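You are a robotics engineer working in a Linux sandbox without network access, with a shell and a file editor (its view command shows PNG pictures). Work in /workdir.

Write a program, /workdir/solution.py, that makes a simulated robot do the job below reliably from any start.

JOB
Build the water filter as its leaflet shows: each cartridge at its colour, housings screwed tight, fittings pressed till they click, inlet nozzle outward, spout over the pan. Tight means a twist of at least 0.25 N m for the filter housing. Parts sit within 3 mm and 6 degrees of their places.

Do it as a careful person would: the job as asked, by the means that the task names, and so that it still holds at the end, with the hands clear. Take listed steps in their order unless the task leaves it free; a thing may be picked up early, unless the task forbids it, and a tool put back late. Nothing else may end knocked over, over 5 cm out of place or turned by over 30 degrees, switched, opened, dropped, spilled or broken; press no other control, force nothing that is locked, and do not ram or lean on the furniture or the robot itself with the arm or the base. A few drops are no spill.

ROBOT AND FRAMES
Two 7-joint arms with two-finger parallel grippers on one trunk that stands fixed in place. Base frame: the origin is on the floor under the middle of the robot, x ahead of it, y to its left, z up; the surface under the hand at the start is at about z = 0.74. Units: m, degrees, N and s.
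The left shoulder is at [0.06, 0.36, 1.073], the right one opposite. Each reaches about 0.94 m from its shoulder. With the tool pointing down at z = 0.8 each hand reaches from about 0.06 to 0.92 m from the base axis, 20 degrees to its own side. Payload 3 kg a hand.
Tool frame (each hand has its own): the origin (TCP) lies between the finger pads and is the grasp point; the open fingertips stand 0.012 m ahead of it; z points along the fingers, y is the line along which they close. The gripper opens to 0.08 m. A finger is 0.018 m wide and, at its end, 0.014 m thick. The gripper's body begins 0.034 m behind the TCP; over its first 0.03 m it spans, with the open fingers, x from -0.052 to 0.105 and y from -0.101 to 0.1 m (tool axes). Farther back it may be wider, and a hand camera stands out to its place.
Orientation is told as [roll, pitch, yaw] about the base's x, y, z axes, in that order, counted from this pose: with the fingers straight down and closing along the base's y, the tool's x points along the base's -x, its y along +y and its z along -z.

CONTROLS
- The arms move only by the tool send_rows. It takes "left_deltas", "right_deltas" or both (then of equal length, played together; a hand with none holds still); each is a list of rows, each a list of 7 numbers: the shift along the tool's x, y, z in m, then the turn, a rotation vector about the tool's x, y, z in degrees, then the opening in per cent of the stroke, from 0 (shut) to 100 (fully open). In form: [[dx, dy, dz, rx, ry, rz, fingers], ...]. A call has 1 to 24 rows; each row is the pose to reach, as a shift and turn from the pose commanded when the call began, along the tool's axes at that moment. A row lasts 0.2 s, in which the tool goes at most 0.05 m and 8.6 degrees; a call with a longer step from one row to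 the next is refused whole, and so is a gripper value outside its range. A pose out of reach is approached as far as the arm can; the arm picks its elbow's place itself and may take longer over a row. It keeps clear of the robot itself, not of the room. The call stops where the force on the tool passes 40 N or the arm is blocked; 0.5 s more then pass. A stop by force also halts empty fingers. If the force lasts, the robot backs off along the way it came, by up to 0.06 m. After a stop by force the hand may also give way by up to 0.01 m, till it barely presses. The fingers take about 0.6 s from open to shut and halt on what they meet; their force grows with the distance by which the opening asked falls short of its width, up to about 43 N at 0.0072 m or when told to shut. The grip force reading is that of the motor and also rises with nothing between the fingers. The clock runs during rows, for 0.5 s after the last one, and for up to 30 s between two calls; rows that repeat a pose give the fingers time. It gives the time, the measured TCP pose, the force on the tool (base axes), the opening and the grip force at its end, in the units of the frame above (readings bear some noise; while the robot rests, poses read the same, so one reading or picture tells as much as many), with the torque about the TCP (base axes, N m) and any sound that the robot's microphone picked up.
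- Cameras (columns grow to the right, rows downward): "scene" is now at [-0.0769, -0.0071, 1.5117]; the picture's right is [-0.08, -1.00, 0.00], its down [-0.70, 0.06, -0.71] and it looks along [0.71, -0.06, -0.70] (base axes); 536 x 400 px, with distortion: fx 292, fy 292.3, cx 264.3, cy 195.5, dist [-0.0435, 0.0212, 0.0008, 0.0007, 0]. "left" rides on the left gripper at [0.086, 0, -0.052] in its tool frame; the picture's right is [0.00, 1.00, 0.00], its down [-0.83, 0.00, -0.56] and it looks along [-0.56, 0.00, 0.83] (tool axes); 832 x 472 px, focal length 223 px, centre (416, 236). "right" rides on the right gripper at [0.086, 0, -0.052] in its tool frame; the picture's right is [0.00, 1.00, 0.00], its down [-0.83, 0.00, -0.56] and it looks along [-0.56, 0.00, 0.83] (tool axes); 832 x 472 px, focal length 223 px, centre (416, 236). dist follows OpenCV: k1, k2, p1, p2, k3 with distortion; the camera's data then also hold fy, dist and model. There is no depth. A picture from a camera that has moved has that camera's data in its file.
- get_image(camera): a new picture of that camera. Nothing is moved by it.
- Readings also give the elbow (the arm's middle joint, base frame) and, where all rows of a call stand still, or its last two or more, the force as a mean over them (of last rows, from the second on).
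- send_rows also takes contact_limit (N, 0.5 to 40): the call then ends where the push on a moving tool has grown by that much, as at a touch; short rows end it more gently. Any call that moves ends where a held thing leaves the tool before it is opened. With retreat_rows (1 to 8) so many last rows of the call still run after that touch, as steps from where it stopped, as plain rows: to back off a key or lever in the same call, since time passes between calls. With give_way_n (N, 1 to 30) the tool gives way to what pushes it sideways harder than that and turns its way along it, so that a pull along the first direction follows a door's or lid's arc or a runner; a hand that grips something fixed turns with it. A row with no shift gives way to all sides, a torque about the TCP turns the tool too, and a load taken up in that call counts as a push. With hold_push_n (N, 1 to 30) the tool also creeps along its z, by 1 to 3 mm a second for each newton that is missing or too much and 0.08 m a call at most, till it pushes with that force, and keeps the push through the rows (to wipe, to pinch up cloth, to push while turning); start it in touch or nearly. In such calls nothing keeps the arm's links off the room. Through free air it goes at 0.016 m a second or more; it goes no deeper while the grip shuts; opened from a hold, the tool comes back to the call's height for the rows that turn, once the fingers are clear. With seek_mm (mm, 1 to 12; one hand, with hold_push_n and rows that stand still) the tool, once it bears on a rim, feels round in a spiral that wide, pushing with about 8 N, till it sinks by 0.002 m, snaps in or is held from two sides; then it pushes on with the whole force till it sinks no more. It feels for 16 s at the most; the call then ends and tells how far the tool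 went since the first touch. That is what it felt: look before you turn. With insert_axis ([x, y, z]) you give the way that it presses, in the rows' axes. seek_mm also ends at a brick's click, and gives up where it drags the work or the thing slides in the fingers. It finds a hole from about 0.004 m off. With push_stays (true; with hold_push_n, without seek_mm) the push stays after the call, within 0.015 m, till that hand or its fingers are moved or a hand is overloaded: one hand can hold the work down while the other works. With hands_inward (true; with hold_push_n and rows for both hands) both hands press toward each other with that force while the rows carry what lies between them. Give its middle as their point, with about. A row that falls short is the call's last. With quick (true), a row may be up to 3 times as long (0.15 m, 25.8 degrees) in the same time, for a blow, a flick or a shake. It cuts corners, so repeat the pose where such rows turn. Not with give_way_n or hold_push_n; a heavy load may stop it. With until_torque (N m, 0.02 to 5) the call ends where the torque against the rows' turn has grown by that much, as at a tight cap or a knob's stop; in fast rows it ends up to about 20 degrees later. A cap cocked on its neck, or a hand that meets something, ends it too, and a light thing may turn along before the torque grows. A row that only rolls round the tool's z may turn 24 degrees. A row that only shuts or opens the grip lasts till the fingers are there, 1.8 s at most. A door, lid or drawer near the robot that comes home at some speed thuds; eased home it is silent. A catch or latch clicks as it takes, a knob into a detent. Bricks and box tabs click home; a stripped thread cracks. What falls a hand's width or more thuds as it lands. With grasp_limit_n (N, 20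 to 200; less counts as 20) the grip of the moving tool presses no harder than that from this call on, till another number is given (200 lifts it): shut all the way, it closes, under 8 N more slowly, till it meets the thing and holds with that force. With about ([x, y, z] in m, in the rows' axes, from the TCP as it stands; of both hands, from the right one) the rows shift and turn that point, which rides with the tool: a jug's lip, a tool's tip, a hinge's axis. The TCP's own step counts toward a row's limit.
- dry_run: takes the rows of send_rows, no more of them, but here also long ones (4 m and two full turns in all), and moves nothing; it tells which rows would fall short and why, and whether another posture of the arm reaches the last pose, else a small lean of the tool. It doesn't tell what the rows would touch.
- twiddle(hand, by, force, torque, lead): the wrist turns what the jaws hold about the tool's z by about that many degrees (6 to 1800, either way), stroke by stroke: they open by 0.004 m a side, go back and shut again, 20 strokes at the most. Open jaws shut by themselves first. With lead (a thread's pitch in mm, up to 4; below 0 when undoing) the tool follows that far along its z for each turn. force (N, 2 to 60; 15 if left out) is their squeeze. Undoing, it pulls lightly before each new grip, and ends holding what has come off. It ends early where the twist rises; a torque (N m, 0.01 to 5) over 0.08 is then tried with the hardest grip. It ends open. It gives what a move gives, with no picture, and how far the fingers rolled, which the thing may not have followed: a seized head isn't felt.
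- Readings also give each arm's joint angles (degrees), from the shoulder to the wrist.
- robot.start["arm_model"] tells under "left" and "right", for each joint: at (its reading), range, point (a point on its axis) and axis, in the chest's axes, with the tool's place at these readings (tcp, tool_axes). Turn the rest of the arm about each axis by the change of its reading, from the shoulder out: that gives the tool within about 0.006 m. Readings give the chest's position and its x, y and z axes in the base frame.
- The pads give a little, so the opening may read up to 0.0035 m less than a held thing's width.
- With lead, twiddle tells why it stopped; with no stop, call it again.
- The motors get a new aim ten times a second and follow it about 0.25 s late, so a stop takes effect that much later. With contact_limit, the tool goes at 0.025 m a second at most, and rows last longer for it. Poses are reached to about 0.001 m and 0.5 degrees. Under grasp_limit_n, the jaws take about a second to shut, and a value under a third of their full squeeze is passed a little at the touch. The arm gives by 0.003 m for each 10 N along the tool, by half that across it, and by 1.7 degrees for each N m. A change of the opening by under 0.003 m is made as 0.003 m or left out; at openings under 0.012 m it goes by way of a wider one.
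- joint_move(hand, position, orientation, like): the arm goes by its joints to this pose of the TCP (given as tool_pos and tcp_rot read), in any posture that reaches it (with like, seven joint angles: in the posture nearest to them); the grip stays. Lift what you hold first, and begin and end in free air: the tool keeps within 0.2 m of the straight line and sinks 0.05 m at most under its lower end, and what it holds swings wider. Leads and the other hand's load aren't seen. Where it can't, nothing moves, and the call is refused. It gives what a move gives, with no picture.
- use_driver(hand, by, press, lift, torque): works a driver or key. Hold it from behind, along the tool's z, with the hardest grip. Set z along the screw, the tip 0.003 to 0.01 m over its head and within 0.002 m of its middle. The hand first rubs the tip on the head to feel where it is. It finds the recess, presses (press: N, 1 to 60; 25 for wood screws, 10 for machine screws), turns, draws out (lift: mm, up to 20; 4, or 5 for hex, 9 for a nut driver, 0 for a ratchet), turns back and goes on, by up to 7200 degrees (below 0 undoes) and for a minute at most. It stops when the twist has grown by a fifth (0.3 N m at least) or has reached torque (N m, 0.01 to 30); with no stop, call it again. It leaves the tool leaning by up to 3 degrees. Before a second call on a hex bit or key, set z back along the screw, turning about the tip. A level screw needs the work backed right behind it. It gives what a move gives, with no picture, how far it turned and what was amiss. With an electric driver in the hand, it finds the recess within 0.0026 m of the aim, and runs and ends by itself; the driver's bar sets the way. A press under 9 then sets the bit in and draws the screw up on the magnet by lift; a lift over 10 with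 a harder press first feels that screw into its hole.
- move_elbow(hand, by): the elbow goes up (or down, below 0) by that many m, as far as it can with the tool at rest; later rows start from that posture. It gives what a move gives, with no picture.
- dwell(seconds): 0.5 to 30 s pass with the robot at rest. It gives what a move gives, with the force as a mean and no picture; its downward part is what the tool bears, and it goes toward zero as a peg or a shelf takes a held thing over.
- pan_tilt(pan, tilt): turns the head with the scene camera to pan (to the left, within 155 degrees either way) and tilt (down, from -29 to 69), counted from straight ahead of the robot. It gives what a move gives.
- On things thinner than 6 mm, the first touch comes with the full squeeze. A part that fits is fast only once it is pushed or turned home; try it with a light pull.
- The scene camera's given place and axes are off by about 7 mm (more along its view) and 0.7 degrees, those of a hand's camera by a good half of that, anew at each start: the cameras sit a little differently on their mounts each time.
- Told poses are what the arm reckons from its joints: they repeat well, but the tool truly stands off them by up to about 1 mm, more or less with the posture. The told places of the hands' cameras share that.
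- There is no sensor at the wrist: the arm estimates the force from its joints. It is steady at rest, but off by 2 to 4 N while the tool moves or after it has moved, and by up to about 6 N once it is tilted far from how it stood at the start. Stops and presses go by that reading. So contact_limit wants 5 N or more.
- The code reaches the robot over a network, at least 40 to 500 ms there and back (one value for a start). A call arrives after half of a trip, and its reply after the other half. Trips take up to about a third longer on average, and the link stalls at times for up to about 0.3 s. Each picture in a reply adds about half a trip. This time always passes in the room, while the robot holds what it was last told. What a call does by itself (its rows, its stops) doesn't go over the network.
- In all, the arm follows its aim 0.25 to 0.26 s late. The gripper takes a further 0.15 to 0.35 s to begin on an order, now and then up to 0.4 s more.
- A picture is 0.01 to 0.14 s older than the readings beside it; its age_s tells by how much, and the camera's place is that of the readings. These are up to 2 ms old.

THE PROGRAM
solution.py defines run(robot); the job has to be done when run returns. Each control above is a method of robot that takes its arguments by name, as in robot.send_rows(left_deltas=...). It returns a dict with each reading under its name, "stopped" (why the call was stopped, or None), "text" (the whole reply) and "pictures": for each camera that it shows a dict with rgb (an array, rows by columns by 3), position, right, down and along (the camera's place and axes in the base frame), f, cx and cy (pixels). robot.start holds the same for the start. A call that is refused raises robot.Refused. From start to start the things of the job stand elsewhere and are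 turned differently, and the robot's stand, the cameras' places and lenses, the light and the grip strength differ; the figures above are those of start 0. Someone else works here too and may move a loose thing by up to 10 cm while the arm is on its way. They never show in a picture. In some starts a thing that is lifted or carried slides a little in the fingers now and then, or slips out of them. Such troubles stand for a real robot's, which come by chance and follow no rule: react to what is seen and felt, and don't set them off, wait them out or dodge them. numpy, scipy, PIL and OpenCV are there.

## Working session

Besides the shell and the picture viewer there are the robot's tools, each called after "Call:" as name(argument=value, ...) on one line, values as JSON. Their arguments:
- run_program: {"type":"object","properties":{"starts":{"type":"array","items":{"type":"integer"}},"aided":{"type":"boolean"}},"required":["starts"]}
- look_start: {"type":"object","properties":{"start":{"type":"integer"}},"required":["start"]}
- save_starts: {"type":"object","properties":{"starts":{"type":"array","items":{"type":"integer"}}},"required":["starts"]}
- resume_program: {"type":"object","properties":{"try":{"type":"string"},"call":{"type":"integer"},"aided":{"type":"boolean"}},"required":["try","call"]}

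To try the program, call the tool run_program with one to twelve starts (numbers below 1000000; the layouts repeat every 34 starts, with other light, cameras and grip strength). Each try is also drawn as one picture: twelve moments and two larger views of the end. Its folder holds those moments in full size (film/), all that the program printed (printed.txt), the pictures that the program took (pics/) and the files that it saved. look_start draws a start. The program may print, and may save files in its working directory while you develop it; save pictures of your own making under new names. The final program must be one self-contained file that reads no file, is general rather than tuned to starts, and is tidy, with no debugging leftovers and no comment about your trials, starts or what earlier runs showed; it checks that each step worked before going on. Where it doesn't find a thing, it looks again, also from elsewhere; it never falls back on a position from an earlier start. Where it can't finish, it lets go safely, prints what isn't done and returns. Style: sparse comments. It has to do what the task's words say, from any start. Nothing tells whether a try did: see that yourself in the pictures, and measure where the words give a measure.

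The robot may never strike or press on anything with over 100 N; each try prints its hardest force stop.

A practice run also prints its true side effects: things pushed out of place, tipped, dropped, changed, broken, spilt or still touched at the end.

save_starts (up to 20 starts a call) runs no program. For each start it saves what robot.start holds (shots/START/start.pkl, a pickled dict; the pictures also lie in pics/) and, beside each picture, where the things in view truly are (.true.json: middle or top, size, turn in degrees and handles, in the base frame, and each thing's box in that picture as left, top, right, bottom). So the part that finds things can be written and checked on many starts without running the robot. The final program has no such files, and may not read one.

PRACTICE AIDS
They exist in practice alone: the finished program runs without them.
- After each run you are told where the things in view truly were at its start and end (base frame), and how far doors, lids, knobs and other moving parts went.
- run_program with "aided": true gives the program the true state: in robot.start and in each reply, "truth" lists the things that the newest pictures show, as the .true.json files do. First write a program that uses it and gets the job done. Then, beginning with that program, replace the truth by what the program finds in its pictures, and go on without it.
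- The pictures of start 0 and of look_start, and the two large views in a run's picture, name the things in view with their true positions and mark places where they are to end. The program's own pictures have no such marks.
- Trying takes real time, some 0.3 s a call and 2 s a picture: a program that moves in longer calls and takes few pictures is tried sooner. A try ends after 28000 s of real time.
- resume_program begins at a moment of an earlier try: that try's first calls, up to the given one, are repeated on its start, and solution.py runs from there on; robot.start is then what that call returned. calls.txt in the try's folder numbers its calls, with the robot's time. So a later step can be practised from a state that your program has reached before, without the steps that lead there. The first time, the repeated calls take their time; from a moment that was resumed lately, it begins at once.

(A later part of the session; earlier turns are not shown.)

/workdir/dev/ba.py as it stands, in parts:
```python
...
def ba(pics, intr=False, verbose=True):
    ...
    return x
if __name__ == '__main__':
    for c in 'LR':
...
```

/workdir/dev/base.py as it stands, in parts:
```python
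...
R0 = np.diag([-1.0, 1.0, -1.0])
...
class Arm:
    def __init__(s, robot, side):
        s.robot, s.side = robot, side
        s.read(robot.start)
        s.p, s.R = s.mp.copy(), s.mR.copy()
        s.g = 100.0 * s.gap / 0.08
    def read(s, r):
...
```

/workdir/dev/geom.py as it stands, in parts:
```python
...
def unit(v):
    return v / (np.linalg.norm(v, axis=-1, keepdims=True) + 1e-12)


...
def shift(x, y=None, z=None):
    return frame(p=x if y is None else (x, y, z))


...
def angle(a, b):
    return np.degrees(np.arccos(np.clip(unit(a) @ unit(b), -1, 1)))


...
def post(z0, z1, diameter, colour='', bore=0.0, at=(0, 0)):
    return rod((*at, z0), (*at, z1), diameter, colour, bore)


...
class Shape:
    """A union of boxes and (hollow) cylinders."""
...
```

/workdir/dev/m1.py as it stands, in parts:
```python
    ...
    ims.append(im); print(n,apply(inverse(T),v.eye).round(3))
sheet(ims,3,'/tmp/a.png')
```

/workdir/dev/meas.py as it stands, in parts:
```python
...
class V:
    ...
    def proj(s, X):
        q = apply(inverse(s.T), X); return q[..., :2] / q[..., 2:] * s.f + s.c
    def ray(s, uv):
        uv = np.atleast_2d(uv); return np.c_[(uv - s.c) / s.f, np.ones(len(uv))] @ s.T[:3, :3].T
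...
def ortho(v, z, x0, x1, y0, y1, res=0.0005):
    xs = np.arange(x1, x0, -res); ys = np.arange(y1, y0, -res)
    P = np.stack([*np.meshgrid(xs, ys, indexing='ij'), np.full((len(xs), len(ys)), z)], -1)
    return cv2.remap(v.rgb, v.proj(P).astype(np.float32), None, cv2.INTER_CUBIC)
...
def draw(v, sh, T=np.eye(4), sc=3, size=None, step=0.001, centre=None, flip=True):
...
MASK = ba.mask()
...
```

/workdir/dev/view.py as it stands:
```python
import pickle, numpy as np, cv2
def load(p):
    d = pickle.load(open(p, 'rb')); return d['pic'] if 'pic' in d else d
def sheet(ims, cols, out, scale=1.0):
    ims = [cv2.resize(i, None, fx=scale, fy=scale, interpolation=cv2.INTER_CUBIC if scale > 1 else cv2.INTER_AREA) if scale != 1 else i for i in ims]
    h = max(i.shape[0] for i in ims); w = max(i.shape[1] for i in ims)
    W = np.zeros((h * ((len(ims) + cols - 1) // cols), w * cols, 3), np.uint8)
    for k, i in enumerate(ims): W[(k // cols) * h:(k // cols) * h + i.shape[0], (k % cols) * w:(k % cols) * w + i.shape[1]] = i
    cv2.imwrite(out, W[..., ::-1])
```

Call:
run_program(starts=[0,1,4,5,6,7,8,9,10,11,14,15], aided=true)

```text
start 0: the program ran to its end; ended at 49 s after 35 calls; force stops 0; side effects: none; picture: runs/005_start0/film.png
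truly, at the start (base frame, m): sealing ring middle [0.633, 0.235, 0.76], turned -90.0 degrees; sediment cartridge middle [0.695, 0.223, 0.796], turned -84.0 degrees; sealing ring middle [0.633, 0.145, 0.76], turned -90.0 degrees; carbon cartridge middle [0.694, 0.144, 0.796], turned 2.0 degrees; sealing ring middle [0.728, -0.47, 0.76], turned -90.0 degrees; mineral cartridge middle [0.685, 0.294, 0.796], turned -90.0 degrees; inlet sieve middle [0.677, -0.45, 0.762], turned -178.0 degrees; drip pan middle [0.604, -0.427, 0.758], turned 17.0 degrees; drip grid middle [0.53, -0.245, 0.752], turned -112.0 degrees; spout collar middle [0.813, -0.435, 0.762], turned -90.0 degrees; filter housing middle [0.767, 0.296, 0.776], turned 18.0 degrees; filter housing middle [0.85, 0.171, 0.775], turned 0.0 degrees; filter housing middle [0.815, 0.084, 0.809], turned -90.0 degrees; link tube middle [0.846, -0.185, 0.756], turned -69.0 degrees; link tube middle [0.864, -0.242, 0.752], turned 165.0 degrees; inlet elbow middle [0.861, -0.385, 0.762], turned 30.0 degrees
truly, at the end (base frame, m): sealing ring middle [0.633, 0.235, 0.76], turned -90.0 degrees; sediment cartridge middle [0.695, 0.223, 0.796], turned -84.0 degrees; sealing ring middle [0.633, 0.145, 0.76], turned -90.0 degrees; carbon cartridge middle [0.694, 0.144, 0.796], turned 2.0 degrees; sealing ring middle [0.728, -0.47, 0.76], turned -90.0 degrees; mineral cartridge middle [0.685, 0.294, 0.796], turned -90.0 degrees; inlet sieve middle [0.677, -0.45, 0.762], turned -178.0 degrees; drip pan middle [0.604, -0.427, 0.758], turned 17.0 degrees; drip grid middle [0.53, -0.245, 0.752], turned -112.0 degrees; spout collar middle [0.813, -0.435, 0.762], turned -90.0 degrees; filter housing middle [0.767, 0.296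, 0.776], turned 18.0 degrees; filter housing middle [0.85, 0.171, 0.775], turned 0.0 degrees; filter housing middle [0.815, 0.084, 0.809], turned -90.0 degrees; link tube middle [0.846, -0.185, 0.756], turned -69.0 degrees; link tube middle [0.864, -0.242, 0.752], turned 165.0 degrees; inlet elbow middle [0.861, -0.385, 0.762], turned 30.0 degrees

start 1: the program ran to its end; ended at 54 s after 35 calls; force stops 0; side effects: none; picture: runs/005_start1/film.png
truly, at the start (base frame, m): sealing ring middle [0.583, 0.335, 0.76], turned -90.0 degrees; sediment cartridge middle [0.668, 0.32, 0.796], turned -172.0 degrees; sealing ring middle [0.583, 0.245, 0.76], turned -90.0 degrees; carbon cartridge middle [0.668, 0.224, 0.796], turned -90.0 degrees; sealing ring middle [0.678, -0.37, 0.76], turned -90.0 degrees; mineral cartridge middle [0.727, 0.38, 0.796], turned 10.0 degrees; inlet sieve middle [0.803, -0.33, 0.762], turned -160.0 degrees; drip pan middle [0.593, -0.25, 0.758], turned -90.0 degrees; drip grid middle [0.431, -0.213, 0.752], turned -154.0 degrees; spout collar middle [0.763, -0.335, 0.762], turned -90.0 degrees; filter housing middle [0.811, 0.35, 0.774], turned -103.0 degrees; filter housing middle [0.807, 0.269, 0.776], turned 0.0 degrees; filter housing middle [0.852, 0.126, 0.767], turned 0.0 degrees; link tube middle [0.826, -0.121, 0.751], turned -111.0 degrees; link tube middle [0.804, 0.025, 0.756], turned -94.0 degrees; inlet elbow middle [0.699, -0.279, 0.76], turned -115.0 degrees
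truly, at the end (base frame, m): sealing ring middle [0.583, 0.335, 0.76], turned -90.0 degrees; sediment cartridge middle [0.668, 0.32, 0.796], turned -172.0 degrees; sealing ring middle [0.583, 0.245, 0.76], turned -90.0 degrees; carbon cartridge middle [0.668, 0.224, 0.796], turned -90.0 degrees; sealing ring middle [0.678, -0.37, 0.76], turned -90.0 degrees; mineral cartridge middle [0.727, 0.38, 0.796], turned 10.0 degrees; inlet sieve middle [0.803, -0.33, 0.762], turned -160.0 degrees; drip pan middle [0.593, -0.25, 0.758], turned -90.0 degrees; drip grid middle [0.431, -0.213, 0.752], turned -154.0 degrees; spout collar middle [0.763, -0.335, 0.762], turned -90.0 degrees; filter housing middle [0.811, 0.35, 0.774], turned -103.0 degrees; filter housing middle [0.807, 0.269, 0.776], turned 0.0 degrees; filter housing middle [0.852, 0.126, 0.767], turned 0.0 degrees; link tube middle [0.826, -0.121, 0.751], turned -111.0 degrees; link tube middle [0.804, 0.025, 0.756], turned -94.0 degrees; inlet elbow middle [0.699, -0.279, 0.76], turned -115.0 degrees

start 4: the program ran to its end; ended at 63 s after 35 calls; force stops 0; side effects: none; picture: runs/005_start4/film.png
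truly, at the start (base frame, m): sealing ring middle [0.583, 0.385, 0.76], turned -90.0 degrees; sediment cartridge middle [0.661, 0.332, 0.796], turned 87.0 degrees; sealing ring middle [0.583, 0.295, 0.76], turned -90.0 degrees; carbon cartridge middle [0.668, 0.274, 0.796], turned -90.0 degrees; sealing ring middle [0.678, -0.32, 0.76], turned -90.0 degrees; mineral cartridge middle [0.668, 0.41, 0.796], turned -90.0 degrees; inlet sieve middle [0.725, -0.354, 0.762], turned 33.0 degrees; drip pan middle [0.614, -0.233, 0.758], turned 25.0 degrees; drip grid middle [0.423, -0.133, 0.752], turned -95.0 degrees; spout collar middle [0.763, -0.285, 0.762], turned -90.0 degrees; filter housing middle [0.777, 0.444, 0.775], turned 90.0 degrees; filter housing middle [0.756, 0.351, 0.776], turned -1.0 degrees; filter housing middle [0.841, 0.215, 0.768], turned -10.0 degrees; link tube middle [0.761, -0.1, 0.756], turned 171.0 degrees; link tube middle [0.751, 0.062, 0.756], turned -117.0 degrees; inlet elbow middle [0.789, -0.226, 0.76], turned -161.0 degrees
truly, at the end (base frame, m): sealing ring middle [0.583, 0.385, 0.76], turned -90.0 degrees; sediment cartridge middle [0.661, 0.332, 0.796], turned 87.0 degrees; sealing ring middle [0.583, 0.295, 0.76], turned -90.0 degrees; carbon cartridge middle [0.668, 0.274, 0.796], turned -90.0 degrees; sealing ring middle [0.678, -0.32, 0.76], turned -90.0 degrees; mineral cartridge middle [0.668, 0.41, 0.796], turned -90.0 degrees; inlet sieve middle [0.725, -0.354, 0.762], turned 33.0 degrees; drip pan middle [0.614, -0.233, 0.758], turned 25.0 degrees; drip grid middle [0.423, -0.133, 0.752], turned -95.0 degrees; spout collar middle [0.763, -0.285, 0.762], turned -90.0 degrees; filter housing middle [0.777, 0.444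, 0.775], turned 90.0 degrees; filter housing middle [0.756, 0.351, 0.776], turned -1.0 degrees; filter housing middle [0.841, 0.215, 0.768], turned -10.0 degrees; link tube middle [0.761, -0.1, 0.756], turned 171.0 degrees; link tube middle [0.751, 0.062, 0.756], turned -117.0 degrees; inlet elbow middle [0.789, -0.226, 0.76], turned -161.0 degrees

start 5: the program ran to its end; ended at 57 s after 35 calls; force stops 0; side effects: none; picture: runs/005_start5/film.png
truly, at the start (base frame, m): sealing ring middle [0.583, 0.285, 0.76], turned -90.0 degrees; sediment cartridge middle [0.668, 0.242, 0.796], turned -90.0 degrees; sealing ring middle [0.583, 0.195, 0.76], turned -90.0 degrees; carbon cartridge middle [0.653, 0.191, 0.796], turned -144.0 degrees; sealing ring middle [0.678, -0.42, 0.76], turned -90.0 degrees; mineral cartridge middle [0.668, 0.31, 0.796], turned -90.0 degrees; inlet sieve middle [0.82, -0.412, 0.753], turned 40.0 degrees; drip pan middle [0.565, -0.298, 0.758], turned -169.0 degrees; drip grid middle [0.478, -0.386, 0.752], turned -160.0 degrees; spout collar middle [0.763, -0.385, 0.762], turned -90.0 degrees; filter housing middle [0.838, 0.343, 0.767], turned 13.0 degrees; filter housing middle [0.769, 0.234, 0.775], turned 0.0 degrees; filter housing middle [0.798, 0.149, 0.775], turned 0.0 degrees; link tube middle [0.82, 0.073, 0.752], turned 176.0 degrees; link tube middle [0.819, -0.048, 0.752], turned -58.0 degrees; inlet elbow middle [0.779, -0.457, 0.76], turned -13.0 degrees
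truly, at the end (base frame, m): sealing ring middle [0.583, 0.285, 0.76], turned -90.0 degrees; sediment cartridge middle [0.668, 0.242, 0.796], turned -90.0 degrees; sealing ring middle [0.583, 0.195, 0.76], turned -90.0 degrees; carbon cartridge middle [0.653, 0.191, 0.796], turned -144.0 degrees; sealing ring middle [0.678, -0.42, 0.76], turned -90.0 degrees; mineral cartridge middle [0.668, 0.31, 0.796], turned -90.0 degrees; inlet sieve middle [0.82, -0.412, 0.753], turned 40.0 degrees; drip pan middle [0.565, -0.298, 0.758], turned -169.0 degrees; drip grid middle [0.478, -0.386, 0.752], turned -160.0 degrees; spout collar middle [0.763, -0.385, 0.762], turned -90.0 degrees; filter housing middle [0.838, 0.343, 0.767], turned 13.0 degrees; filter housing middle [0.769, 0.234, 0.775], turned 0.0 degrees; filter housing middle [0.798, 0.149, 0.775], turned 0.0 degrees; link tube middle [0.82, 0.073, 0.752], turned 176.0 degrees; link tube middle [0.819, -0.048, 0.752], turned -58.0 degrees; inlet elbow middle [0.779, -0.457, 0.76], turned -13.0 degrees

start 6: the program crashed; ended at 0 s after 1 calls; force stops 0; side effects: none; picture: runs/005_start6/film.png
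truly, at the start (base frame, m): sealing ring middle [0.633, 0.235, 0.76], turned -90.0 degrees; sediment cartridge middle [0.735, 0.179, 0.796], turned -161.0 degrees; sealing ring middle [0.633, 0.145, 0.76], turned -90.0 degrees; carbon cartridge middle [0.718, 0.124, 0.796], turned -90.0 degrees; sealing ring middle [0.728, -0.47, 0.76], turned -90.0 degrees; mineral cartridge middle [0.722, 0.287, 0.796], turned -111.0 degrees; inlet sieve middle [0.871, -0.479, 0.753], turned 176.0 degrees; drip pan middle [0.557, -0.337, 0.754], turned 113.0 degrees; drip grid middle [0.62, -0.506, 0.761], turned 15.0 degrees; spout collar middle [0.813, -0.435, 0.762], turned -90.0 degrees; filter housing middle [0.796, 0.261, 0.776], turned -142.0 degrees; filter housing middle [0.798, 0.163, 0.776], turned 31.0 degrees; filter housing middle [0.885, 0.045, 0.771], turned -12.0 degrees; link tube middle [0.865, -0.149, 0.752], turned 131.0 degrees; link tube middle [0.874, -0.208, 0.752], turned -171.0 degrees; inlet elbow middle [0.728, -0.346, 0.769], turned -90.0 degrees
truly, at the end (base frame, m): sealing ring middle [0.633, 0.235, 0.76], turned -90.0 degrees; sediment cartridge middle [0.735, 0.179, 0.796], turned -161.0 degrees; sealing ring middle [0.633, 0.145, 0.76], turned -90.0 degrees; carbon cartridge middle [0.718, 0.124, 0.796], turned -90.0 degrees; sealing ring middle [0.728, -0.47, 0.76], turned -90.0 degrees; mineral cartridge middle [0.722, 0.287, 0.796], turned -111.0 degrees; inlet sieve middle [0.871, -0.479, 0.753], turned 176.0 degrees; drip pan middle [0.557, -0.337, 0.754], turned 113.0 degrees; drip grid middle [0.62, -0.506, 0.761], turned 15.0 degrees; spout collar middle [0.813, -0.435, 0.762], turned -90.0 degrees; filter housing middle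 [0.796, 0.261, 0.776], turned -142.0 degrees; filter housing middle [0.798, 0.163, 0.776], turned 31.0 degrees; filter housing middle [0.885, 0.045, 0.771], turned -12.0 degrees; link tube middle [0.865, -0.149, 0.752], turned 131.0 degrees; link tube middle [0.874, -0.208, 0.752], turned -171.0 degrees; inlet elbow middle [0.728, -0.346, 0.769], turned -90.0 degrees
Traceback (most recent call last):
  File "solution.py", line 61, in run
    Rr.move([0.35, -0.45, 1.1])
    ~~~~~~~^^^^^^^^^^^^^^^^^^^^
  File "solution.py", line 32, in move
    r = s.robot.send_rows(**{s.side + '_deltas': part}, **kw)
Refused: 100.125 is not a number from 0 to 100

start 7: the program crashed; ended at 0 s after 1 calls; force stops 0; side effects: none; picture: runs/005_start7/film.png
truly, at the start (base frame, m): sealing ring middle [0.583, 0.435, 0.76], turned -90.0 degrees; sediment cartridge middle [0.66, 0.403, 0.796], turned 153.0 degrees; sealing ring middle [0.583, 0.345, 0.76], turned -90.0 degrees; carbon cartridge middle [0.664, 0.305, 0.796], turned -19.0 degrees; sealing ring middle [0.678, -0.27, 0.76], turned -90.0 degrees; mineral cartridge middle [0.649, 0.477, 0.796], turned 11.0 degrees; inlet sieve middle [0.774, -0.2, 0.762], turned -80.0 degrees; drip pan middle [0.506, -0.213, 0.754], turned 13.0 degrees; drip grid middle [0.459, -0.075, 0.752], turned -148.0 degrees; spout collar middle [0.763, -0.235, 0.762], turned -90.0 degrees; filter housing middle [0.848, 0.476, 0.768], turned -3.0 degrees; filter housing middle [0.765, 0.372, 0.809], turned -90.0 degrees; filter housing middle [0.802, 0.289, 0.776], turned 0.0 degrees; link tube middle [0.739, 0.24, 0.756], turned 149.0 degrees; link tube middle [0.738, 0.004, 0.756], turned -98.0 degrees; inlet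 elbow middle [0.628, -0.135, 0.76], turned 149.0 degrees
truly, at the end (base frame, m): sealing ring middle [0.583, 0.435, 0.76], turned -90.0 degrees; sediment cartridge middle [0.66, 0.403, 0.796], turned 153.0 degrees; sealing ring middle [0.583, 0.345, 0.76], turned -90.0 degrees; carbon cartridge middle [0.664, 0.305, 0.796], turned -19.0 degrees; sealing ring middle [0.678, -0.27, 0.76], turned -90.0 degrees; mineral cartridge middle [0.649, 0.477, 0.796], turned 11.0 degrees; inlet sieve middle [0.774, -0.2, 0.762], turned -80.0 degrees; drip pan middle [0.506, -0.213, 0.754], turned 13.0 degrees; drip grid middle [0.459, -0.075, 0.752], turned -148.0 degrees; spout collar middle [0.763, -0.235, 0.762], turned -90.0 degrees; filter housing middle [0.848, 0.476, 0.768], turned -3.0 degrees; filter housing middle [0.765, 0.372, 0.809], turned -90.0 degrees; filter housing middle [0.802, 0.289, 0.776], turned 0.0 degrees; link tube middle [0.739, 0.24, 0.756], turned 149.0 degrees; link tube middle [0.738, 0.004, 0.756], turned -98.0 degrees; inlet elbow middle [0.628, -0.135, 0.76], turned 149.0 degrees
Traceback (most recent call last):
  File "solution.py", line 61, in run
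    Rr.move([0.35, -0.45, 1.1])
    ~~~~~~~^^^^^^^^^^^^^^^^^^^^
  File "solution.py", line 32, in move
    r = s.robot.send_rows(**{s.side + '_deltas': part}, **kw)
Refused: 100.24999999999999 is not a number from 0 to 100

start 8: the program ran to its end; ended at 56 s after 35 calls; force stops 0; side effects: none; picture: runs/005_start8/film.png
truly, at the start (base frame, m): sealing ring middle [0.583, 0.285, 0.76], turned -90.0 degrees; sediment cartridge middle [0.652, 0.242, 0.796], turned -165.0 degrees; sealing ring middle [0.583, 0.195, 0.76], turned -90.0 degrees; carbon cartridge middle [0.668, 0.174, 0.796], turned -90.0 degrees; sealing ring middle [0.678, -0.42, 0.76], turned -90.0 degrees; mineral cartridge middle [0.659, 0.329, 0.796], turned 134.0 degrees; inlet sieve middle [0.628, -0.454, 0.762], turned -22.0 degrees; drip pan middle [0.519, -0.331, 0.755], turned -127.0 degrees; drip grid middle [0.537, -0.416, 0.757], turned -6.0 degrees; spout collar middle [0.763, -0.385, 0.762], turned -90.0 degrees; filter housing middle [0.788, 0.31, 0.775], turned 0.0 degrees; filter housing middle [0.765, 0.222, 0.809], turned -90.0 degrees; filter housing middle [0.765, 0.134, 0.809], turned -90.0 degrees; link tube middle [0.838, -0.241, 0.747], turned 79.0 degrees; link tube middle [0.741, 0.042, 0.756], turned 54.0 degrees; inlet elbow middle [0.652, -0.333, 0.76], turned -1.0 degrees
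truly, at the end (base frame, m): sealing ring middle [0.583, 0.285, 0.76], turned -90.0 degrees; sediment cartridge middle [0.652, 0.242, 0.796], turned -165.0 degrees; sealing ring middle [0.583, 0.195, 0.76], turned -90.0 degrees; carbon cartridge middle [0.668, 0.174, 0.796], turned -90.0 degrees; sealing ring middle [0.678, -0.42, 0.76], turned -90.0 degrees; mineral cartridge middle [0.659, 0.329, 0.796], turned 134.0 degrees; inlet sieve middle [0.628, -0.454, 0.762], turned -22.0 degrees; drip pan middle [0.519, -0.331, 0.755], turned -127.0 degrees; drip grid middle [0.537, -0.416, 0.757], turned -6.0 degrees; spout collar middle [0.763, -0.385, 0.762], turned -90.0 degrees; filter housing middle [0.788, 0.31, 0.775], turned 0.0 degrees; filter housing middle [0.765, 0.222, 0.809], turned -90.0 degrees; filter housing middle [0.765, 0.134, 0.809], turned -90.0 degrees; link tube middle [0.838, -0.241, 0.747], turned 79.0 degrees; link tube middle [0.741, 0.042, 0.756], turned 54.0 degrees; inlet elbow middle [0.652, -0.333, 0.76], turned -1.0 degrees

start 9: the program crashed; ended at 0 s after 1 calls; force stops 0; side effects: none; picture: runs/005_start9/film.png
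truly, at the start (base frame, m): sealing ring middle [0.583, 0.335, 0.76], turned -90.0 degrees; sediment cartridge middle [0.668, 0.292, 0.796], turned -90.0 degrees; sealing ring middle [0.583, 0.245, 0.76], turned -90.0 degrees; carbon cartridge middle [0.668, 0.224, 0.796], turned -90.0 degrees; sealing ring middle [0.678, -0.37, 0.76], turned -90.0 degrees; mineral cartridge middle [0.58, 0.394, 0.796], turned 1.0 degrees; inlet sieve middle [0.691, -0.261, 0.762], turned 117.0 degrees; drip pan middle [0.602, -0.293, 0.758], turned 96.0 degrees; drip grid middle [0.507, -0.343, 0.757], turned 37.0 degrees; spout collar middle [0.763, -0.335, 0.762], turned -90.0 degrees; filter housing middle [0.781, 0.374, 0.776], turned 37.0 degrees; filter housing middle [0.78, 0.286, 0.775], turned 0.0 degrees; filter housing middle [0.765, 0.184, 0.809], turned -90.0 degrees; link tube middle [0.823, -0.095, 0.752], turned -21.0 degrees; link tube middle [0.754, -0.091, 0.756], turned 40.0 degrees; inlet elbow middle [0.825, -0.273, 0.755], turned 92.0 degrees
truly, at the end (base frame, m): sealing ring middle [0.583, 0.335, 0.76], turned -90.0 degrees; sediment cartridge middle [0.668, 0.292, 0.796], turned -90.0 degrees; sealing ring middle [0.583, 0.245, 0.76], turned -90.0 degrees; carbon cartridge middle [0.668, 0.224, 0.796], turned -90.0 degrees; sealing ring middle [0.678, -0.37, 0.76], turned -90.0 degrees; mineral cartridge middle [0.58, 0.394, 0.796], turned 1.0 degrees; inlet sieve middle [0.691, -0.261, 0.762], turned 117.0 degrees; drip pan middle [0.602, -0.293, 0.758], turned 96.0 degrees; drip grid middle [0.507, -0.343, 0.757], turned 37.0 degrees; spout collar middle [0.763, -0.335, 0.762], turned -90.0 degrees; filter housing middle [0.781, 0.374, 0.776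], turned 37.0 degrees; filter housing middle [0.78, 0.286, 0.775], turned 0.0 degrees; filter housing middle [0.765, 0.184, 0.809], turned -90.0 degrees; link tube middle [0.823, -0.095, 0.752], turned -21.0 degrees; link tube middle [0.754, -0.091, 0.756], turned 40.0 degrees; inlet elbow middle [0.825, -0.273, 0.755], turned 92.0 degrees
Traceback (most recent call last):
  File "solution.py", line 61, in run
    Rr.move([0.35, -0.45, 1.1])
    ~~~~~~~^^^^^^^^^^^^^^^^^^^^
  File "solution.py", line 32, in move
    r = s.robot.send_rows(**{s.side + '_deltas': part}, **kw)
Refused: 100.125 is not a number from 0 to 100

start 10: the program ran to its end; ended at 52 s after 35 calls; force stops 0; side effects: none; picture: runs/005_start10/film.png
truly, at the start (base frame, m): sealing ring middle [0.583, 0.285, 0.76], turned -90.0 degrees; sediment cartridge middle [0.704, 0.234, 0.796], turned -72.0 degrees; sealing ring middle [0.583, 0.195, 0.76], turned -90.0 degrees; carbon cartridge middle [0.668, 0.174, 0.796], turned -90.0 degrees; sealing ring middle [0.678, -0.42, 0.76], turned -90.0 degrees; mineral cartridge middle [0.676, 0.34, 0.796], turned -68.0 degrees; inlet sieve middle [0.817, -0.464, 0.753], turned -92.0 degrees; drip pan middle [0.433, -0.211, 0.749], turned 172.0 degrees; drip grid middle [0.618, -0.34, 0.761], turned 118.0 degrees; spout collar middle [0.763, -0.385, 0.762], turned -90.0 degrees; filter housing middle [0.766, 0.345, 0.775], turned 0.0 degrees; filter housing middle [0.822, 0.235, 0.773], turned 0.0 degrees; filter housing middle [0.765, 0.134, 0.809], turned -90.0 degrees; link tube middle [0.837, -0.002, 0.747], turned -133.0 degrees; link tube middle [0.772, 0.054, 0.764], turned -165.0 degrees; inlet elbow middle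 [0.678, -0.296, 0.769], turned -90.0 degrees
truly, at the end (base frame, m): sealing ring middle [0.583, 0.285, 0.76], turned -90.0 degrees; sediment cartridge middle [0.704, 0.234, 0.796], turned -72.0 degrees; sealing ring middle [0.583, 0.195, 0.76], turned -90.0 degrees; carbon cartridge middle [0.668, 0.174, 0.796], turned -90.0 degrees; sealing ring middle [0.678, -0.42, 0.76], turned -90.0 degrees; mineral cartridge middle [0.676, 0.34, 0.796], turned -68.0 degrees; inlet sieve middle [0.817, -0.464, 0.753], turned -92.0 degrees; drip pan middle [0.433, -0.211, 0.749], turned 172.0 degrees; drip grid middle [0.618, -0.34, 0.761], turned 118.0 degrees; spout collar middle [0.763, -0.385, 0.762], turned -90.0 degrees; filter housing middle [0.766, 0.345, 0.775], turned 0.0 degrees; filter housing middle [0.822, 0.235, 0.773], turned 0.0 degrees; filter housing middle [0.765, 0.134, 0.809], turned -90.0 degrees; link tube middle [0.837, -0.002, 0.747], turned -133.0 degrees; link tube middle [0.772, 0.054, 0.764], turned -165.0 degrees; inlet elbow middle [0.678, -0.296, 0.769], turned -90.0 degrees

start 11: the program crashed; ended at 0 s after 1 calls; force stops 0; side effects: none; picture: runs/005_start11/film.png
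truly, at the start (base frame, m): sealing ring middle [0.583, 0.385, 0.76], turned -90.0 degrees; sediment cartridge middle [0.643, 0.351, 0.796], turned -180.0 degrees; sealing ring middle [0.583, 0.295, 0.76], turned -90.0 degrees; carbon cartridge middle [0.668, 0.29, 0.796], turned -27.0 degrees; sealing ring middle [0.678, -0.32, 0.76], turned -90.0 degrees; mineral cartridge middle [0.693, 0.405, 0.796], turned 164.0 degrees; inlet sieve middle [0.743, -0.388, 0.745], turned -180.0 degrees; drip pan middle [0.585, -0.298, 0.758], turned -66.0 degrees; drip grid middle [0.451, -0.212, 0.752], turned -171.0 degrees; spout collar middle [0.763, -0.285, 0.762], turned -90.0 degrees; filter housing middle [0.835, 0.429, 0.768], turned 10.0 degrees; filter housing middle [0.765, 0.322, 0.809], turned -90.0 degrees; filter housing middle [0.794, 0.245, 0.775], turned 0.0 degrees; link tube middle [0.82, 0.014, 0.752], turned 133.0 degrees; link tube middle [0.835, 0.12, 0.747], turned 3.0 degrees; inlet elbow middle [0.802, -0.234, 0.757], turned 154.0 degrees
truly, at the end (base frame, m): sealing ring middle [0.583, 0.385, 0.76], turned -90.0 degrees; sediment cartridge middle [0.643, 0.351, 0.796], turned -180.0 degrees; sealing ring middle [0.583, 0.295, 0.76], turned -90.0 degrees; carbon cartridge middle [0.668, 0.29, 0.796], turned -27.0 degrees; sealing ring middle [0.678, -0.32, 0.76], turned -90.0 degrees; mineral cartridge middle [0.693, 0.405, 0.796], turned 164.0 degrees; inlet sieve middle [0.743, -0.388, 0.745], turned -180.0 degrees; drip pan middle [0.585, -0.298, 0.758], turned -66.0 degrees; drip grid middle [0.451, -0.212, 0.752], turned -171.0 degrees; spout collar middle [0.763, -0.285, 0.762], turned -90.0 degrees; filter housing middle [0.835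, 0.429, 0.768], turned 10.0 degrees; filter housing middle [0.765, 0.322, 0.809], turned -90.0 degrees; filter housing middle [0.794, 0.245, 0.775], turned 0.0 degrees; link tube middle [0.82, 0.014, 0.752], turned 133.0 degrees; link tube middle [0.835, 0.12, 0.747], turned 3.0 degrees; inlet elbow middle [0.802, -0.234, 0.757], turned 154.0 degrees
Traceback (most recent call last):
  File "solution.py", line 61, in run
    Rr.move([0.35, -0.45, 1.1])
    ~~~~~~~^^^^^^^^^^^^^^^^^^^^
  File "solution.py", line 32, in move
    r = s.robot.send_rows(**{s.side + '_deltas': part}, **kw)
Refused: 100.24999999999999 is not a number from 0 to 100

start 14: the program ran to its end; ended at 52 s after 35 calls; force stops 0; side effects: none; picture: runs/005_start14/film.png
truly, at the start (base frame, m): sealing ring middle [0.583, 0.285, 0.76], turned -90.0 degrees; sediment cartridge middle [0.701, 0.242, 0.796], turned -62.0 degrees; sealing ring middle [0.583, 0.195, 0.76], turned -90.0 degrees; carbon cartridge middle [0.681, 0.17, 0.796], turned 163.0 degrees; sealing ring middle [0.678, -0.42, 0.76], turned -90.0 degrees; mineral cartridge middle [0.717, 0.306, 0.796], turned -113.0 degrees; inlet sieve middle [0.819, -0.322, 0.753], turned 7.0 degrees; drip pan middle [0.512, -0.331, 0.754], turned 134.0 degrees; drip grid middle [0.477, -0.176, 0.752], turned -73.0 degrees; spout collar middle [0.763, -0.385, 0.762], turned -90.0 degrees; filter housing middle [0.788, 0.308, 0.776], turned 0.0 degrees; filter housing middle [0.79, 0.21, 0.775], turned 0.0 degrees; filter housing middle [0.765, 0.134, 0.809], turned -90.0 degrees; link tube middle [0.804, -0.066, 0.754], turned -155.0 degrees; link tube middle [0.822, -0.002, 0.752], turned -162.0 degrees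; inlet elbow middle [0.623, -0.272, 0.76], turned 13.0 degrees
truly, at the end (base frame, m): sealing ring middle [0.583, 0.285, 0.76], turned -90.0 degrees; sediment cartridge middle [0.701, 0.242, 0.796], turned -62.0 degrees; sealing ring middle [0.583, 0.195, 0.76], turned -90.0 degrees; carbon cartridge middle [0.681, 0.17, 0.796], turned 163.0 degrees; sealing ring middle [0.678, -0.42, 0.76], turned -90.0 degrees; mineral cartridge middle [0.717, 0.306, 0.796], turned -113.0 degrees; inlet sieve middle [0.819, -0.322, 0.753], turned 7.0 degrees; drip pan middle [0.512, -0.331, 0.754], turned 134.0 degrees; drip grid middle [0.477, -0.176, 0.752], turned -73.0 degrees; spout collar middle [0.763, -0.385, 0.762], turned -90.0 degrees; filter housing middle [0.788, 0.308, 0.776], turned 0.0 degrees; filter housing middle [0.79, 0.21, 0.775], turned 0.0 degrees; filter housing middle [0.765, 0.134, 0.809], turned -90.0 degrees; link tube middle [0.804, -0.066, 0.754], turned -155.0 degrees; link tube middle [0.822, -0.002, 0.752], turned -162.0 degrees; inlet elbow middle [0.623, -0.272, 0.76], turned 13.0 degrees

start 15: the program ran to its end; ended at 61 s after 35 calls; force stops 0; side effects: none; picture: runs/005_start15/film.png
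truly, at the start (base frame, m): sealing ring middle [0.583, 0.485, 0.76], turned -90.0 degrees; sediment cartridge middle [0.668, 0.442, 0.796], turned -90.0 degrees; sealing ring middle [0.583, 0.395, 0.76], turned -90.0 degrees; carbon cartridge middle [0.668, 0.374, 0.796], turned -90.0 degrees; sealing ring middle [0.678, -0.22, 0.76], turned -90.0 degrees; mineral cartridge middle [0.735, 0.542, 0.796], turned 144.0 degrees; inlet sieve middle [0.644, -0.108, 0.762], turned 105.0 degrees; drip pan middle [0.407, 0.037, 0.749], turned 19.0 degrees; drip grid middle [0.594, -0.235, 0.761], turned 15.0 degrees; spout collar middle [0.763, -0.185, 0.762], turned -90.0 degrees; filter housing middle [0.819, 0.501, 0.773], turned 0.0 degrees; filter housing middle [0.782, 0.406, 0.775], turned 0.0 degrees; filter housing middle [0.765, 0.334, 0.809], turned -90.0 degrees; link tube middle [0.829, 0.156, 0.747], turned 83.0 degrees; link tube middle [0.763, 0.031, 0.766], turned 93.0 degrees; inlet elbow middle [0.678, -0.096, 0.769], turned -90.0 degrees
truly, at the end (base frame, m): sealing ring middle [0.583, 0.485, 0.76], turned -90.0 degrees; sediment cartridge middle [0.668, 0.442, 0.796], turned -90.0 degrees; sealing ring middle [0.583, 0.395, 0.76], turned -90.0 degrees; carbon cartridge middle [0.668, 0.374, 0.796], turned -90.0 degrees; sealing ring middle [0.678, -0.22, 0.76], turned -90.0 degrees; mineral cartridge middle [0.735, 0.542, 0.796], turned 144.0 degrees; inlet sieve middle [0.644, -0.108, 0.762], turned 105.0 degrees; drip pan middle [0.407, 0.037, 0.749], turned 19.0 degrees; drip grid middle [0.594, -0.235, 0.761], turned 15.0 degrees; spout collar middle [0.763, -0.185, 0.762], turned -90.0 degrees; filter housing middle [0.819, 0.501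, 0.773], turned 0.0 degrees; filter housing middle [0.782, 0.406, 0.775], turned 0.0 degrees; filter housing middle [0.765, 0.334, 0.809], turned -90.0 degrees; link tube middle [0.829, 0.156, 0.747], turned 83.0 degrees; link tube middle [0.763, 0.031, 0.766], turned 93.0 degrees; inlet elbow middle [0.678, -0.096, 0.769], turned -90.0 degrees
```

```bash
cd /workdir; sed -i 's/s.g = 100.0 \* s.gap \/ 0.08/s.g = min(100.0, 100.0 * s.gap \/ 0.08)/' dev/base.py solution.py
cd dev; cat > m2.py <<'EOF'
from meas import *
import os
ims=[]
for D in sorted(glob.glob('../runs/00[45]_start*')):
    if not os.path.exists(D+'/R4.pkl'): continue
    C=pickle.load(open(D+'/start.pkl','rb'))['C']
    row=[]
    for n,y0,y1 in (('L3',0.17,0.46),('L4',-0.06,0.17),('R4',-0.25,-0.06),('R3',-0.47,-0.25)):
        v=V(load(f'{D}/{n}.pkl')); row.append(ortho(v,0.752,C[0]+0.07,C[0]+0.28,C[1]+y0,C[1]+y1,0.001)[:210])
    im=np.hstack(row).copy(); cv2.putText(im,D.split('start')[1],(5,20),0,0.7,(0,255,0),2); ims.append(im)
sheet(ims,2,'/tmp/a.png')
EOF
python3 m2.py
```

```text
(no output)
```

View /tmp/a.png

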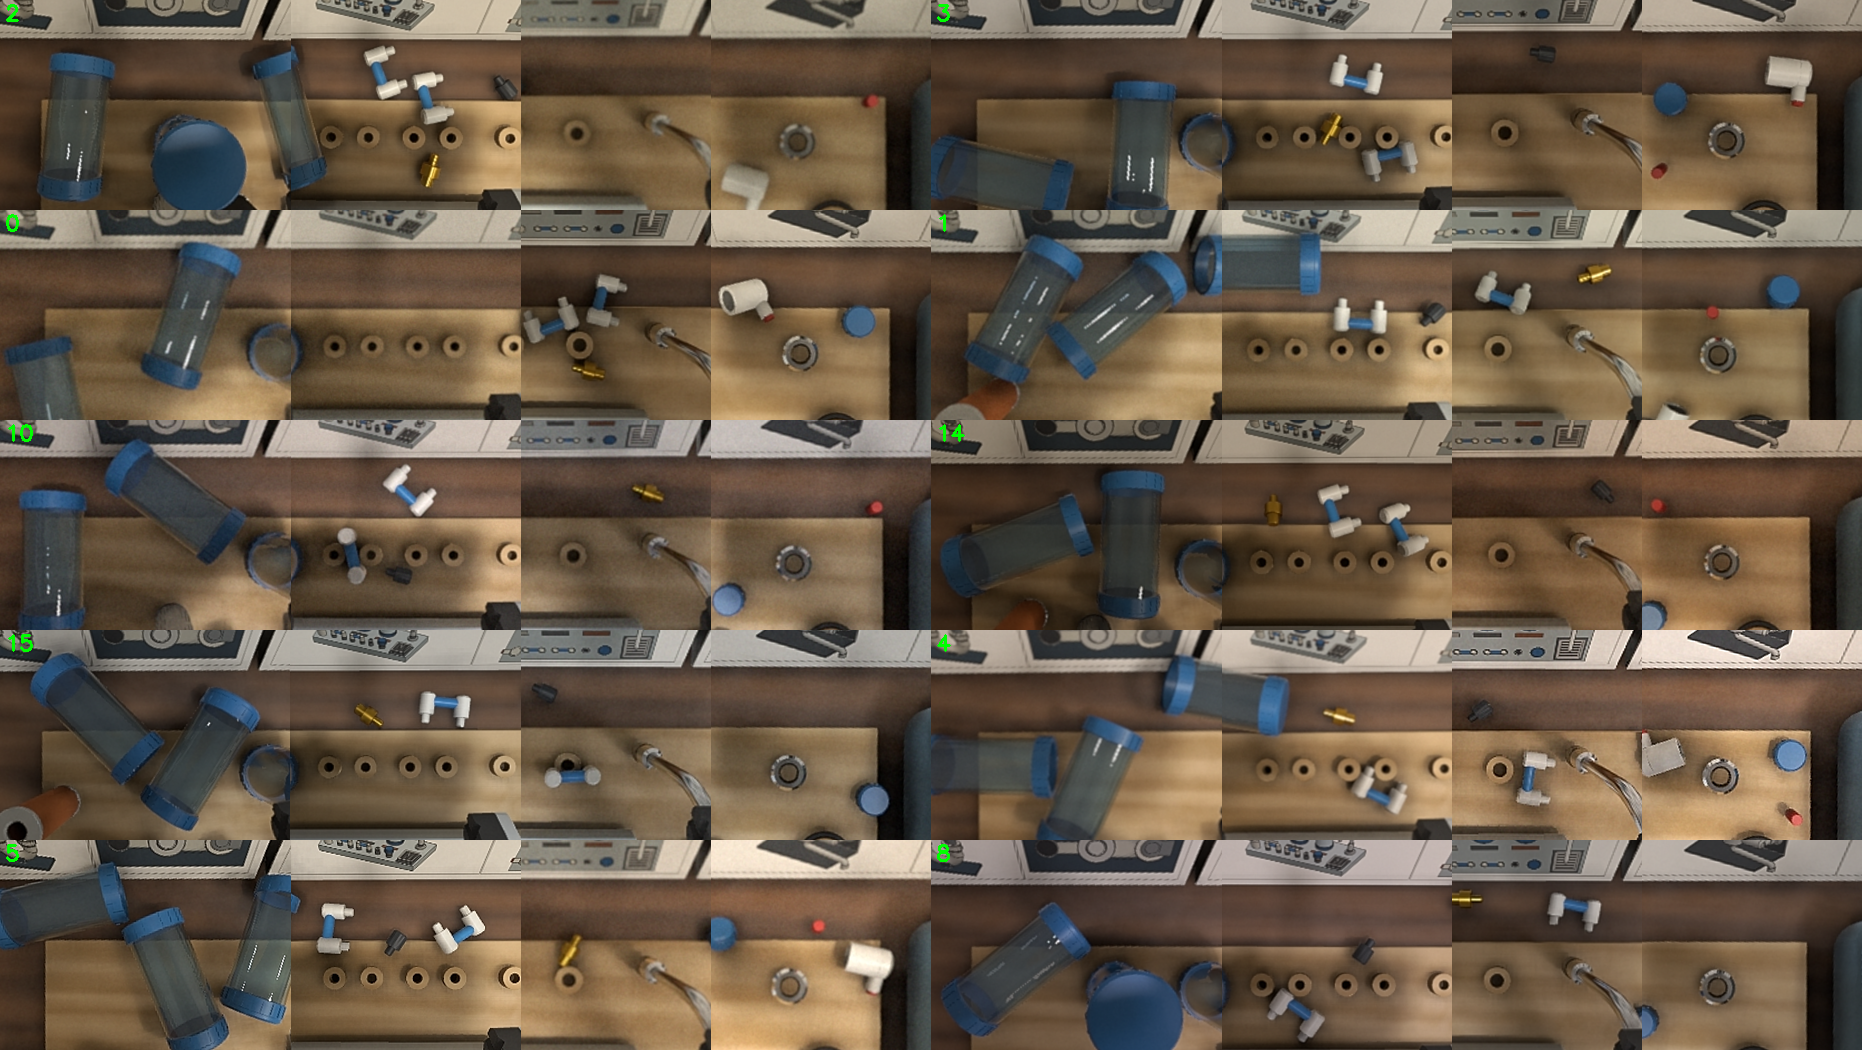

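```bash
cd /workdir/dev; cat > m3.py <<'EOF'
from meas import *
import os
def views(c):
    pics=[load(f) for f in sorted(glob.glob(f'../runs/003_start1/{c}[01][0-9].pkl'))+sorted(glob.glob(f'../runs/005_start1/{c}[0-9].pkl'))]
    fn=f'/workdir/dev/d1{c}.pkl'
    if not os.path.exists(fn): pickle.dump(ba.ba(pics),open(fn,'wb'))
    d=pickle.load(open(fn,'rb')); return [V(P,d) for P in pics]
L,R=views('L'),views('R')
def cloud(vs):
    sift = cv2.SIFT_create(3000, contrastThreshold=0.02); F=[sift.detectAndCompute(cv2.cvtColor(v.rgb,cv2.COLOR_RGB2GRAY),MASK) for v in vs]; out=[]
    for i in range(len(vs)):
        for j in range(i):
            for a,b in cv2.BFMatcher().knnMatch(F[i][1],F[j][1],k=2):
                if a.distance<0.7*b.distance:
                    r1,r2=unit(vs[i].ray(F[i][0][a.queryIdx].pt)[0]),unit(vs[j].ray(F[j][0][a.trainIdx].pt)[0])
                    if angle(r1,r2)<12: continue
                    t=np.linalg.lstsq(np.c_[r1,-r2],vs[j].eye-vs[i].eye,rcond=None)[0]; p,q=vs[i].eye+t[0]*r1,vs[j].eye+t[1]*r2
                    if np.linalg.norm(p-q)<0.0007: out.append((p+q)/2)
    return np.array(out)
def planeview(v,o,a,b,ar,br,res,tick):
    A=np.arange(*ar,res*np.sign(ar[1]-ar[0]));B=np.arange(*br,res*np.sign(br[1]-br[0]))
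    P=np.array(o)+(A[None,:,None]*a+B[:,None,None]*b)/1e3
    im=cv2.remap(v.rgb,v.proj(P).astype(np.float32),None,cv2.INTER_CUBIC)
    for u in range(-1000,1000,tick):
        if min(ar)<u<max(ar): c=int(abs(u-ar[0])/res); im[::6,c]=(0,255,0); cv2.putText(im,str(u),(c-10,im.shape[0]-4),0,0.35,(0,255,0))
        if min(br)<u<max(br): c=int(abs(u-br[0])/res); im[c,::6]=(0,255,0); cv2.putText(im,str(u),(0,c),0,0.35,(0,255,0))
    return im
C=np.array([0.6275,-0.005,0])
if __name__=='__main__':
    P=np.vstack([cloud(L),cloud(R)]); P=P[(P[:,0]>0.86)&(P[:,0]<1.05)&(abs(P[:,1])<0.55)&(P[:,2]>0.75)]
    for _ in range(4):
        A=np.c_[np.ones(len(P)),P[:,1],P[:,2]-0.74]; k=np.linalg.lstsq(A,P[:,0],rcond=None)[0]; e=A@k-P[:,0]; P=P[abs(e)<2*e.std()]
    print(len(P),k,np.degrees(np.arctan(k[2])),e.std(),P.max(0),P.min(0))
    a=planeview(L[9],(k[0],-0.005,0.74),Y,np.array([k[2],0,1]),(620,-620),(300,-10),0.8,50)
    b=planeview(R[9],C,Y,Z,(-380,-700),(900,730),0.5,20)
    c=planeview(R[13],C+[0,0,0.85],Y,X,(-380,-750),(300,-100),1,50)
    d=planeview(L[9],C+[0.135,0,0],Y,Z,(-120,-330),(960,740),0.5,20)
    sheet([a,np.hstack([b[:340],c[:340],d[:340]])],1,'/tmp/a.png')
EOF
python3 m3.py
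```

```text
4969 9335 rms 0.342 t mm [ 0.91 -1.59  0.68] r deg [0.044 0.526 0.106] [0. 0. 0. 0.] sd [0.04 0.06 0.09] []
1596 3683 rms 0.342 t mm [2.37 0.5  4.38] r deg [0.067 0.014 0.231] [0. 0. 0. 0.] sd [0.06 0.11 0.14] []
1877 [ 8.66688207e-01 -6.46498578e-04  5.81559454e-01] 30.18054672205644 0.0010944246137320095 [0.99223205 0.5426426  0.9527528 ] [ 0.87166639 -0.54222956  0.75030215]
```

View /tmp/a.png

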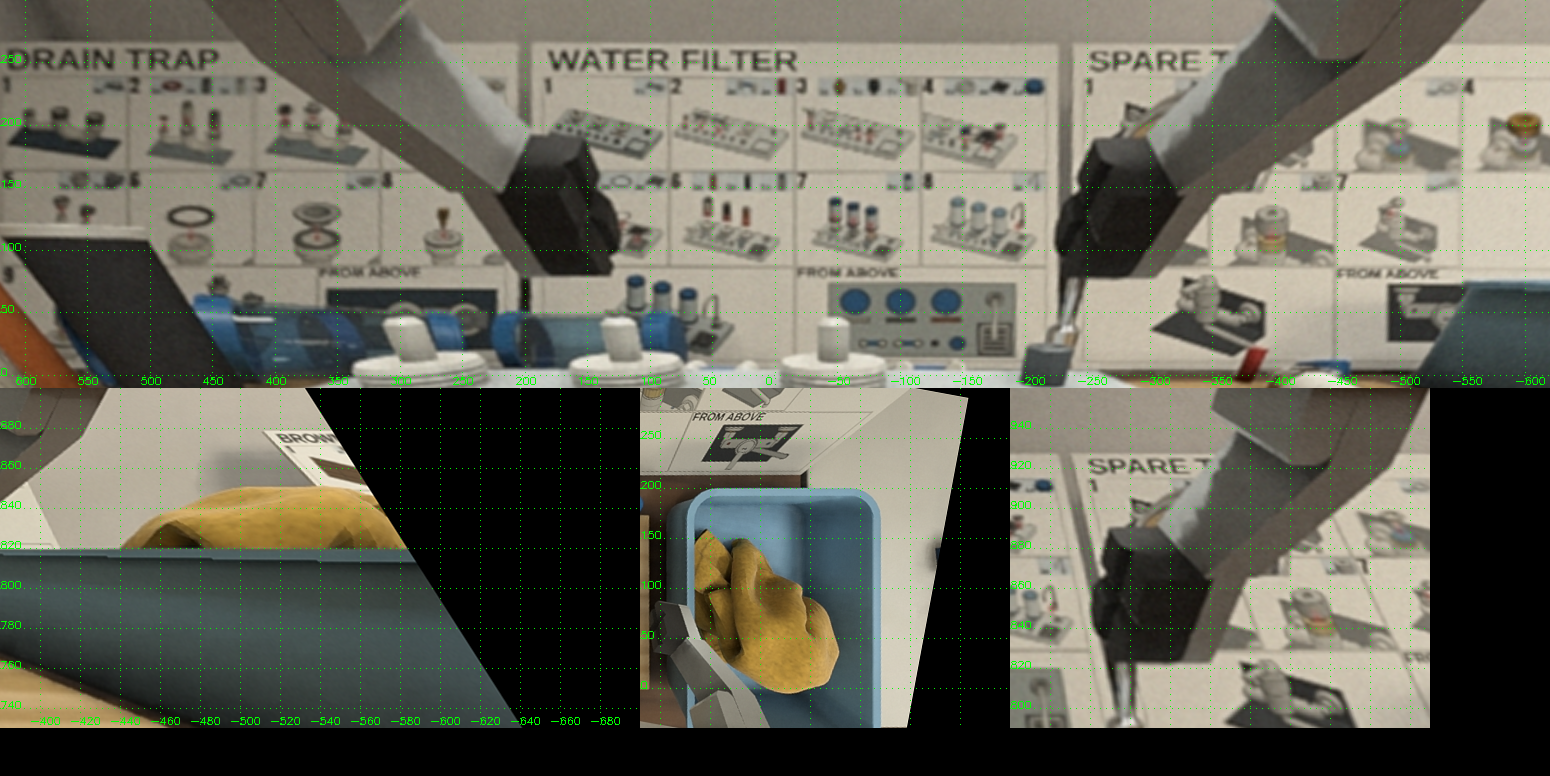

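```bash
cd /workdir/dev; cat > m4.py <<'EOF'
from m3 import *
TC=shift(C)
ims=[planeview(R[k],C+[0,0,z],Y,X,(-420,-720),(260,-160),1.2,50) for k,z in((3,0.83),(13,0.83),(12,0.83),(14,0.83))]
ims+=[planeview(L[8],C+[0.135,0,0],Y,Z,(-120,-280),(940,740),0.57,20),planeview(R[9],C+[0.135,0,0],Y,Z,(-120,-280),(940,740),0.57,20)]
sheet(ims,6,'/tmp/a.png')
ims=[]
for v in (R[2],R[3],R[4],R[13],R[14],L[13]):
    ims.append(draw(v,Shape(post(749,760,16,at=(135,-158))),TC,sc=1.5,size=(280,330),centre=C+[0.12,-0.18,0.85],flip=v.T[1,0]>0))
a=cv2.imread('/tmp/a.png')[...,::-1]
sheet([a,np.hstack(ims)],1,'/tmp/a.png')
EOF
python3 m4.py
```

```text
(no output)
```

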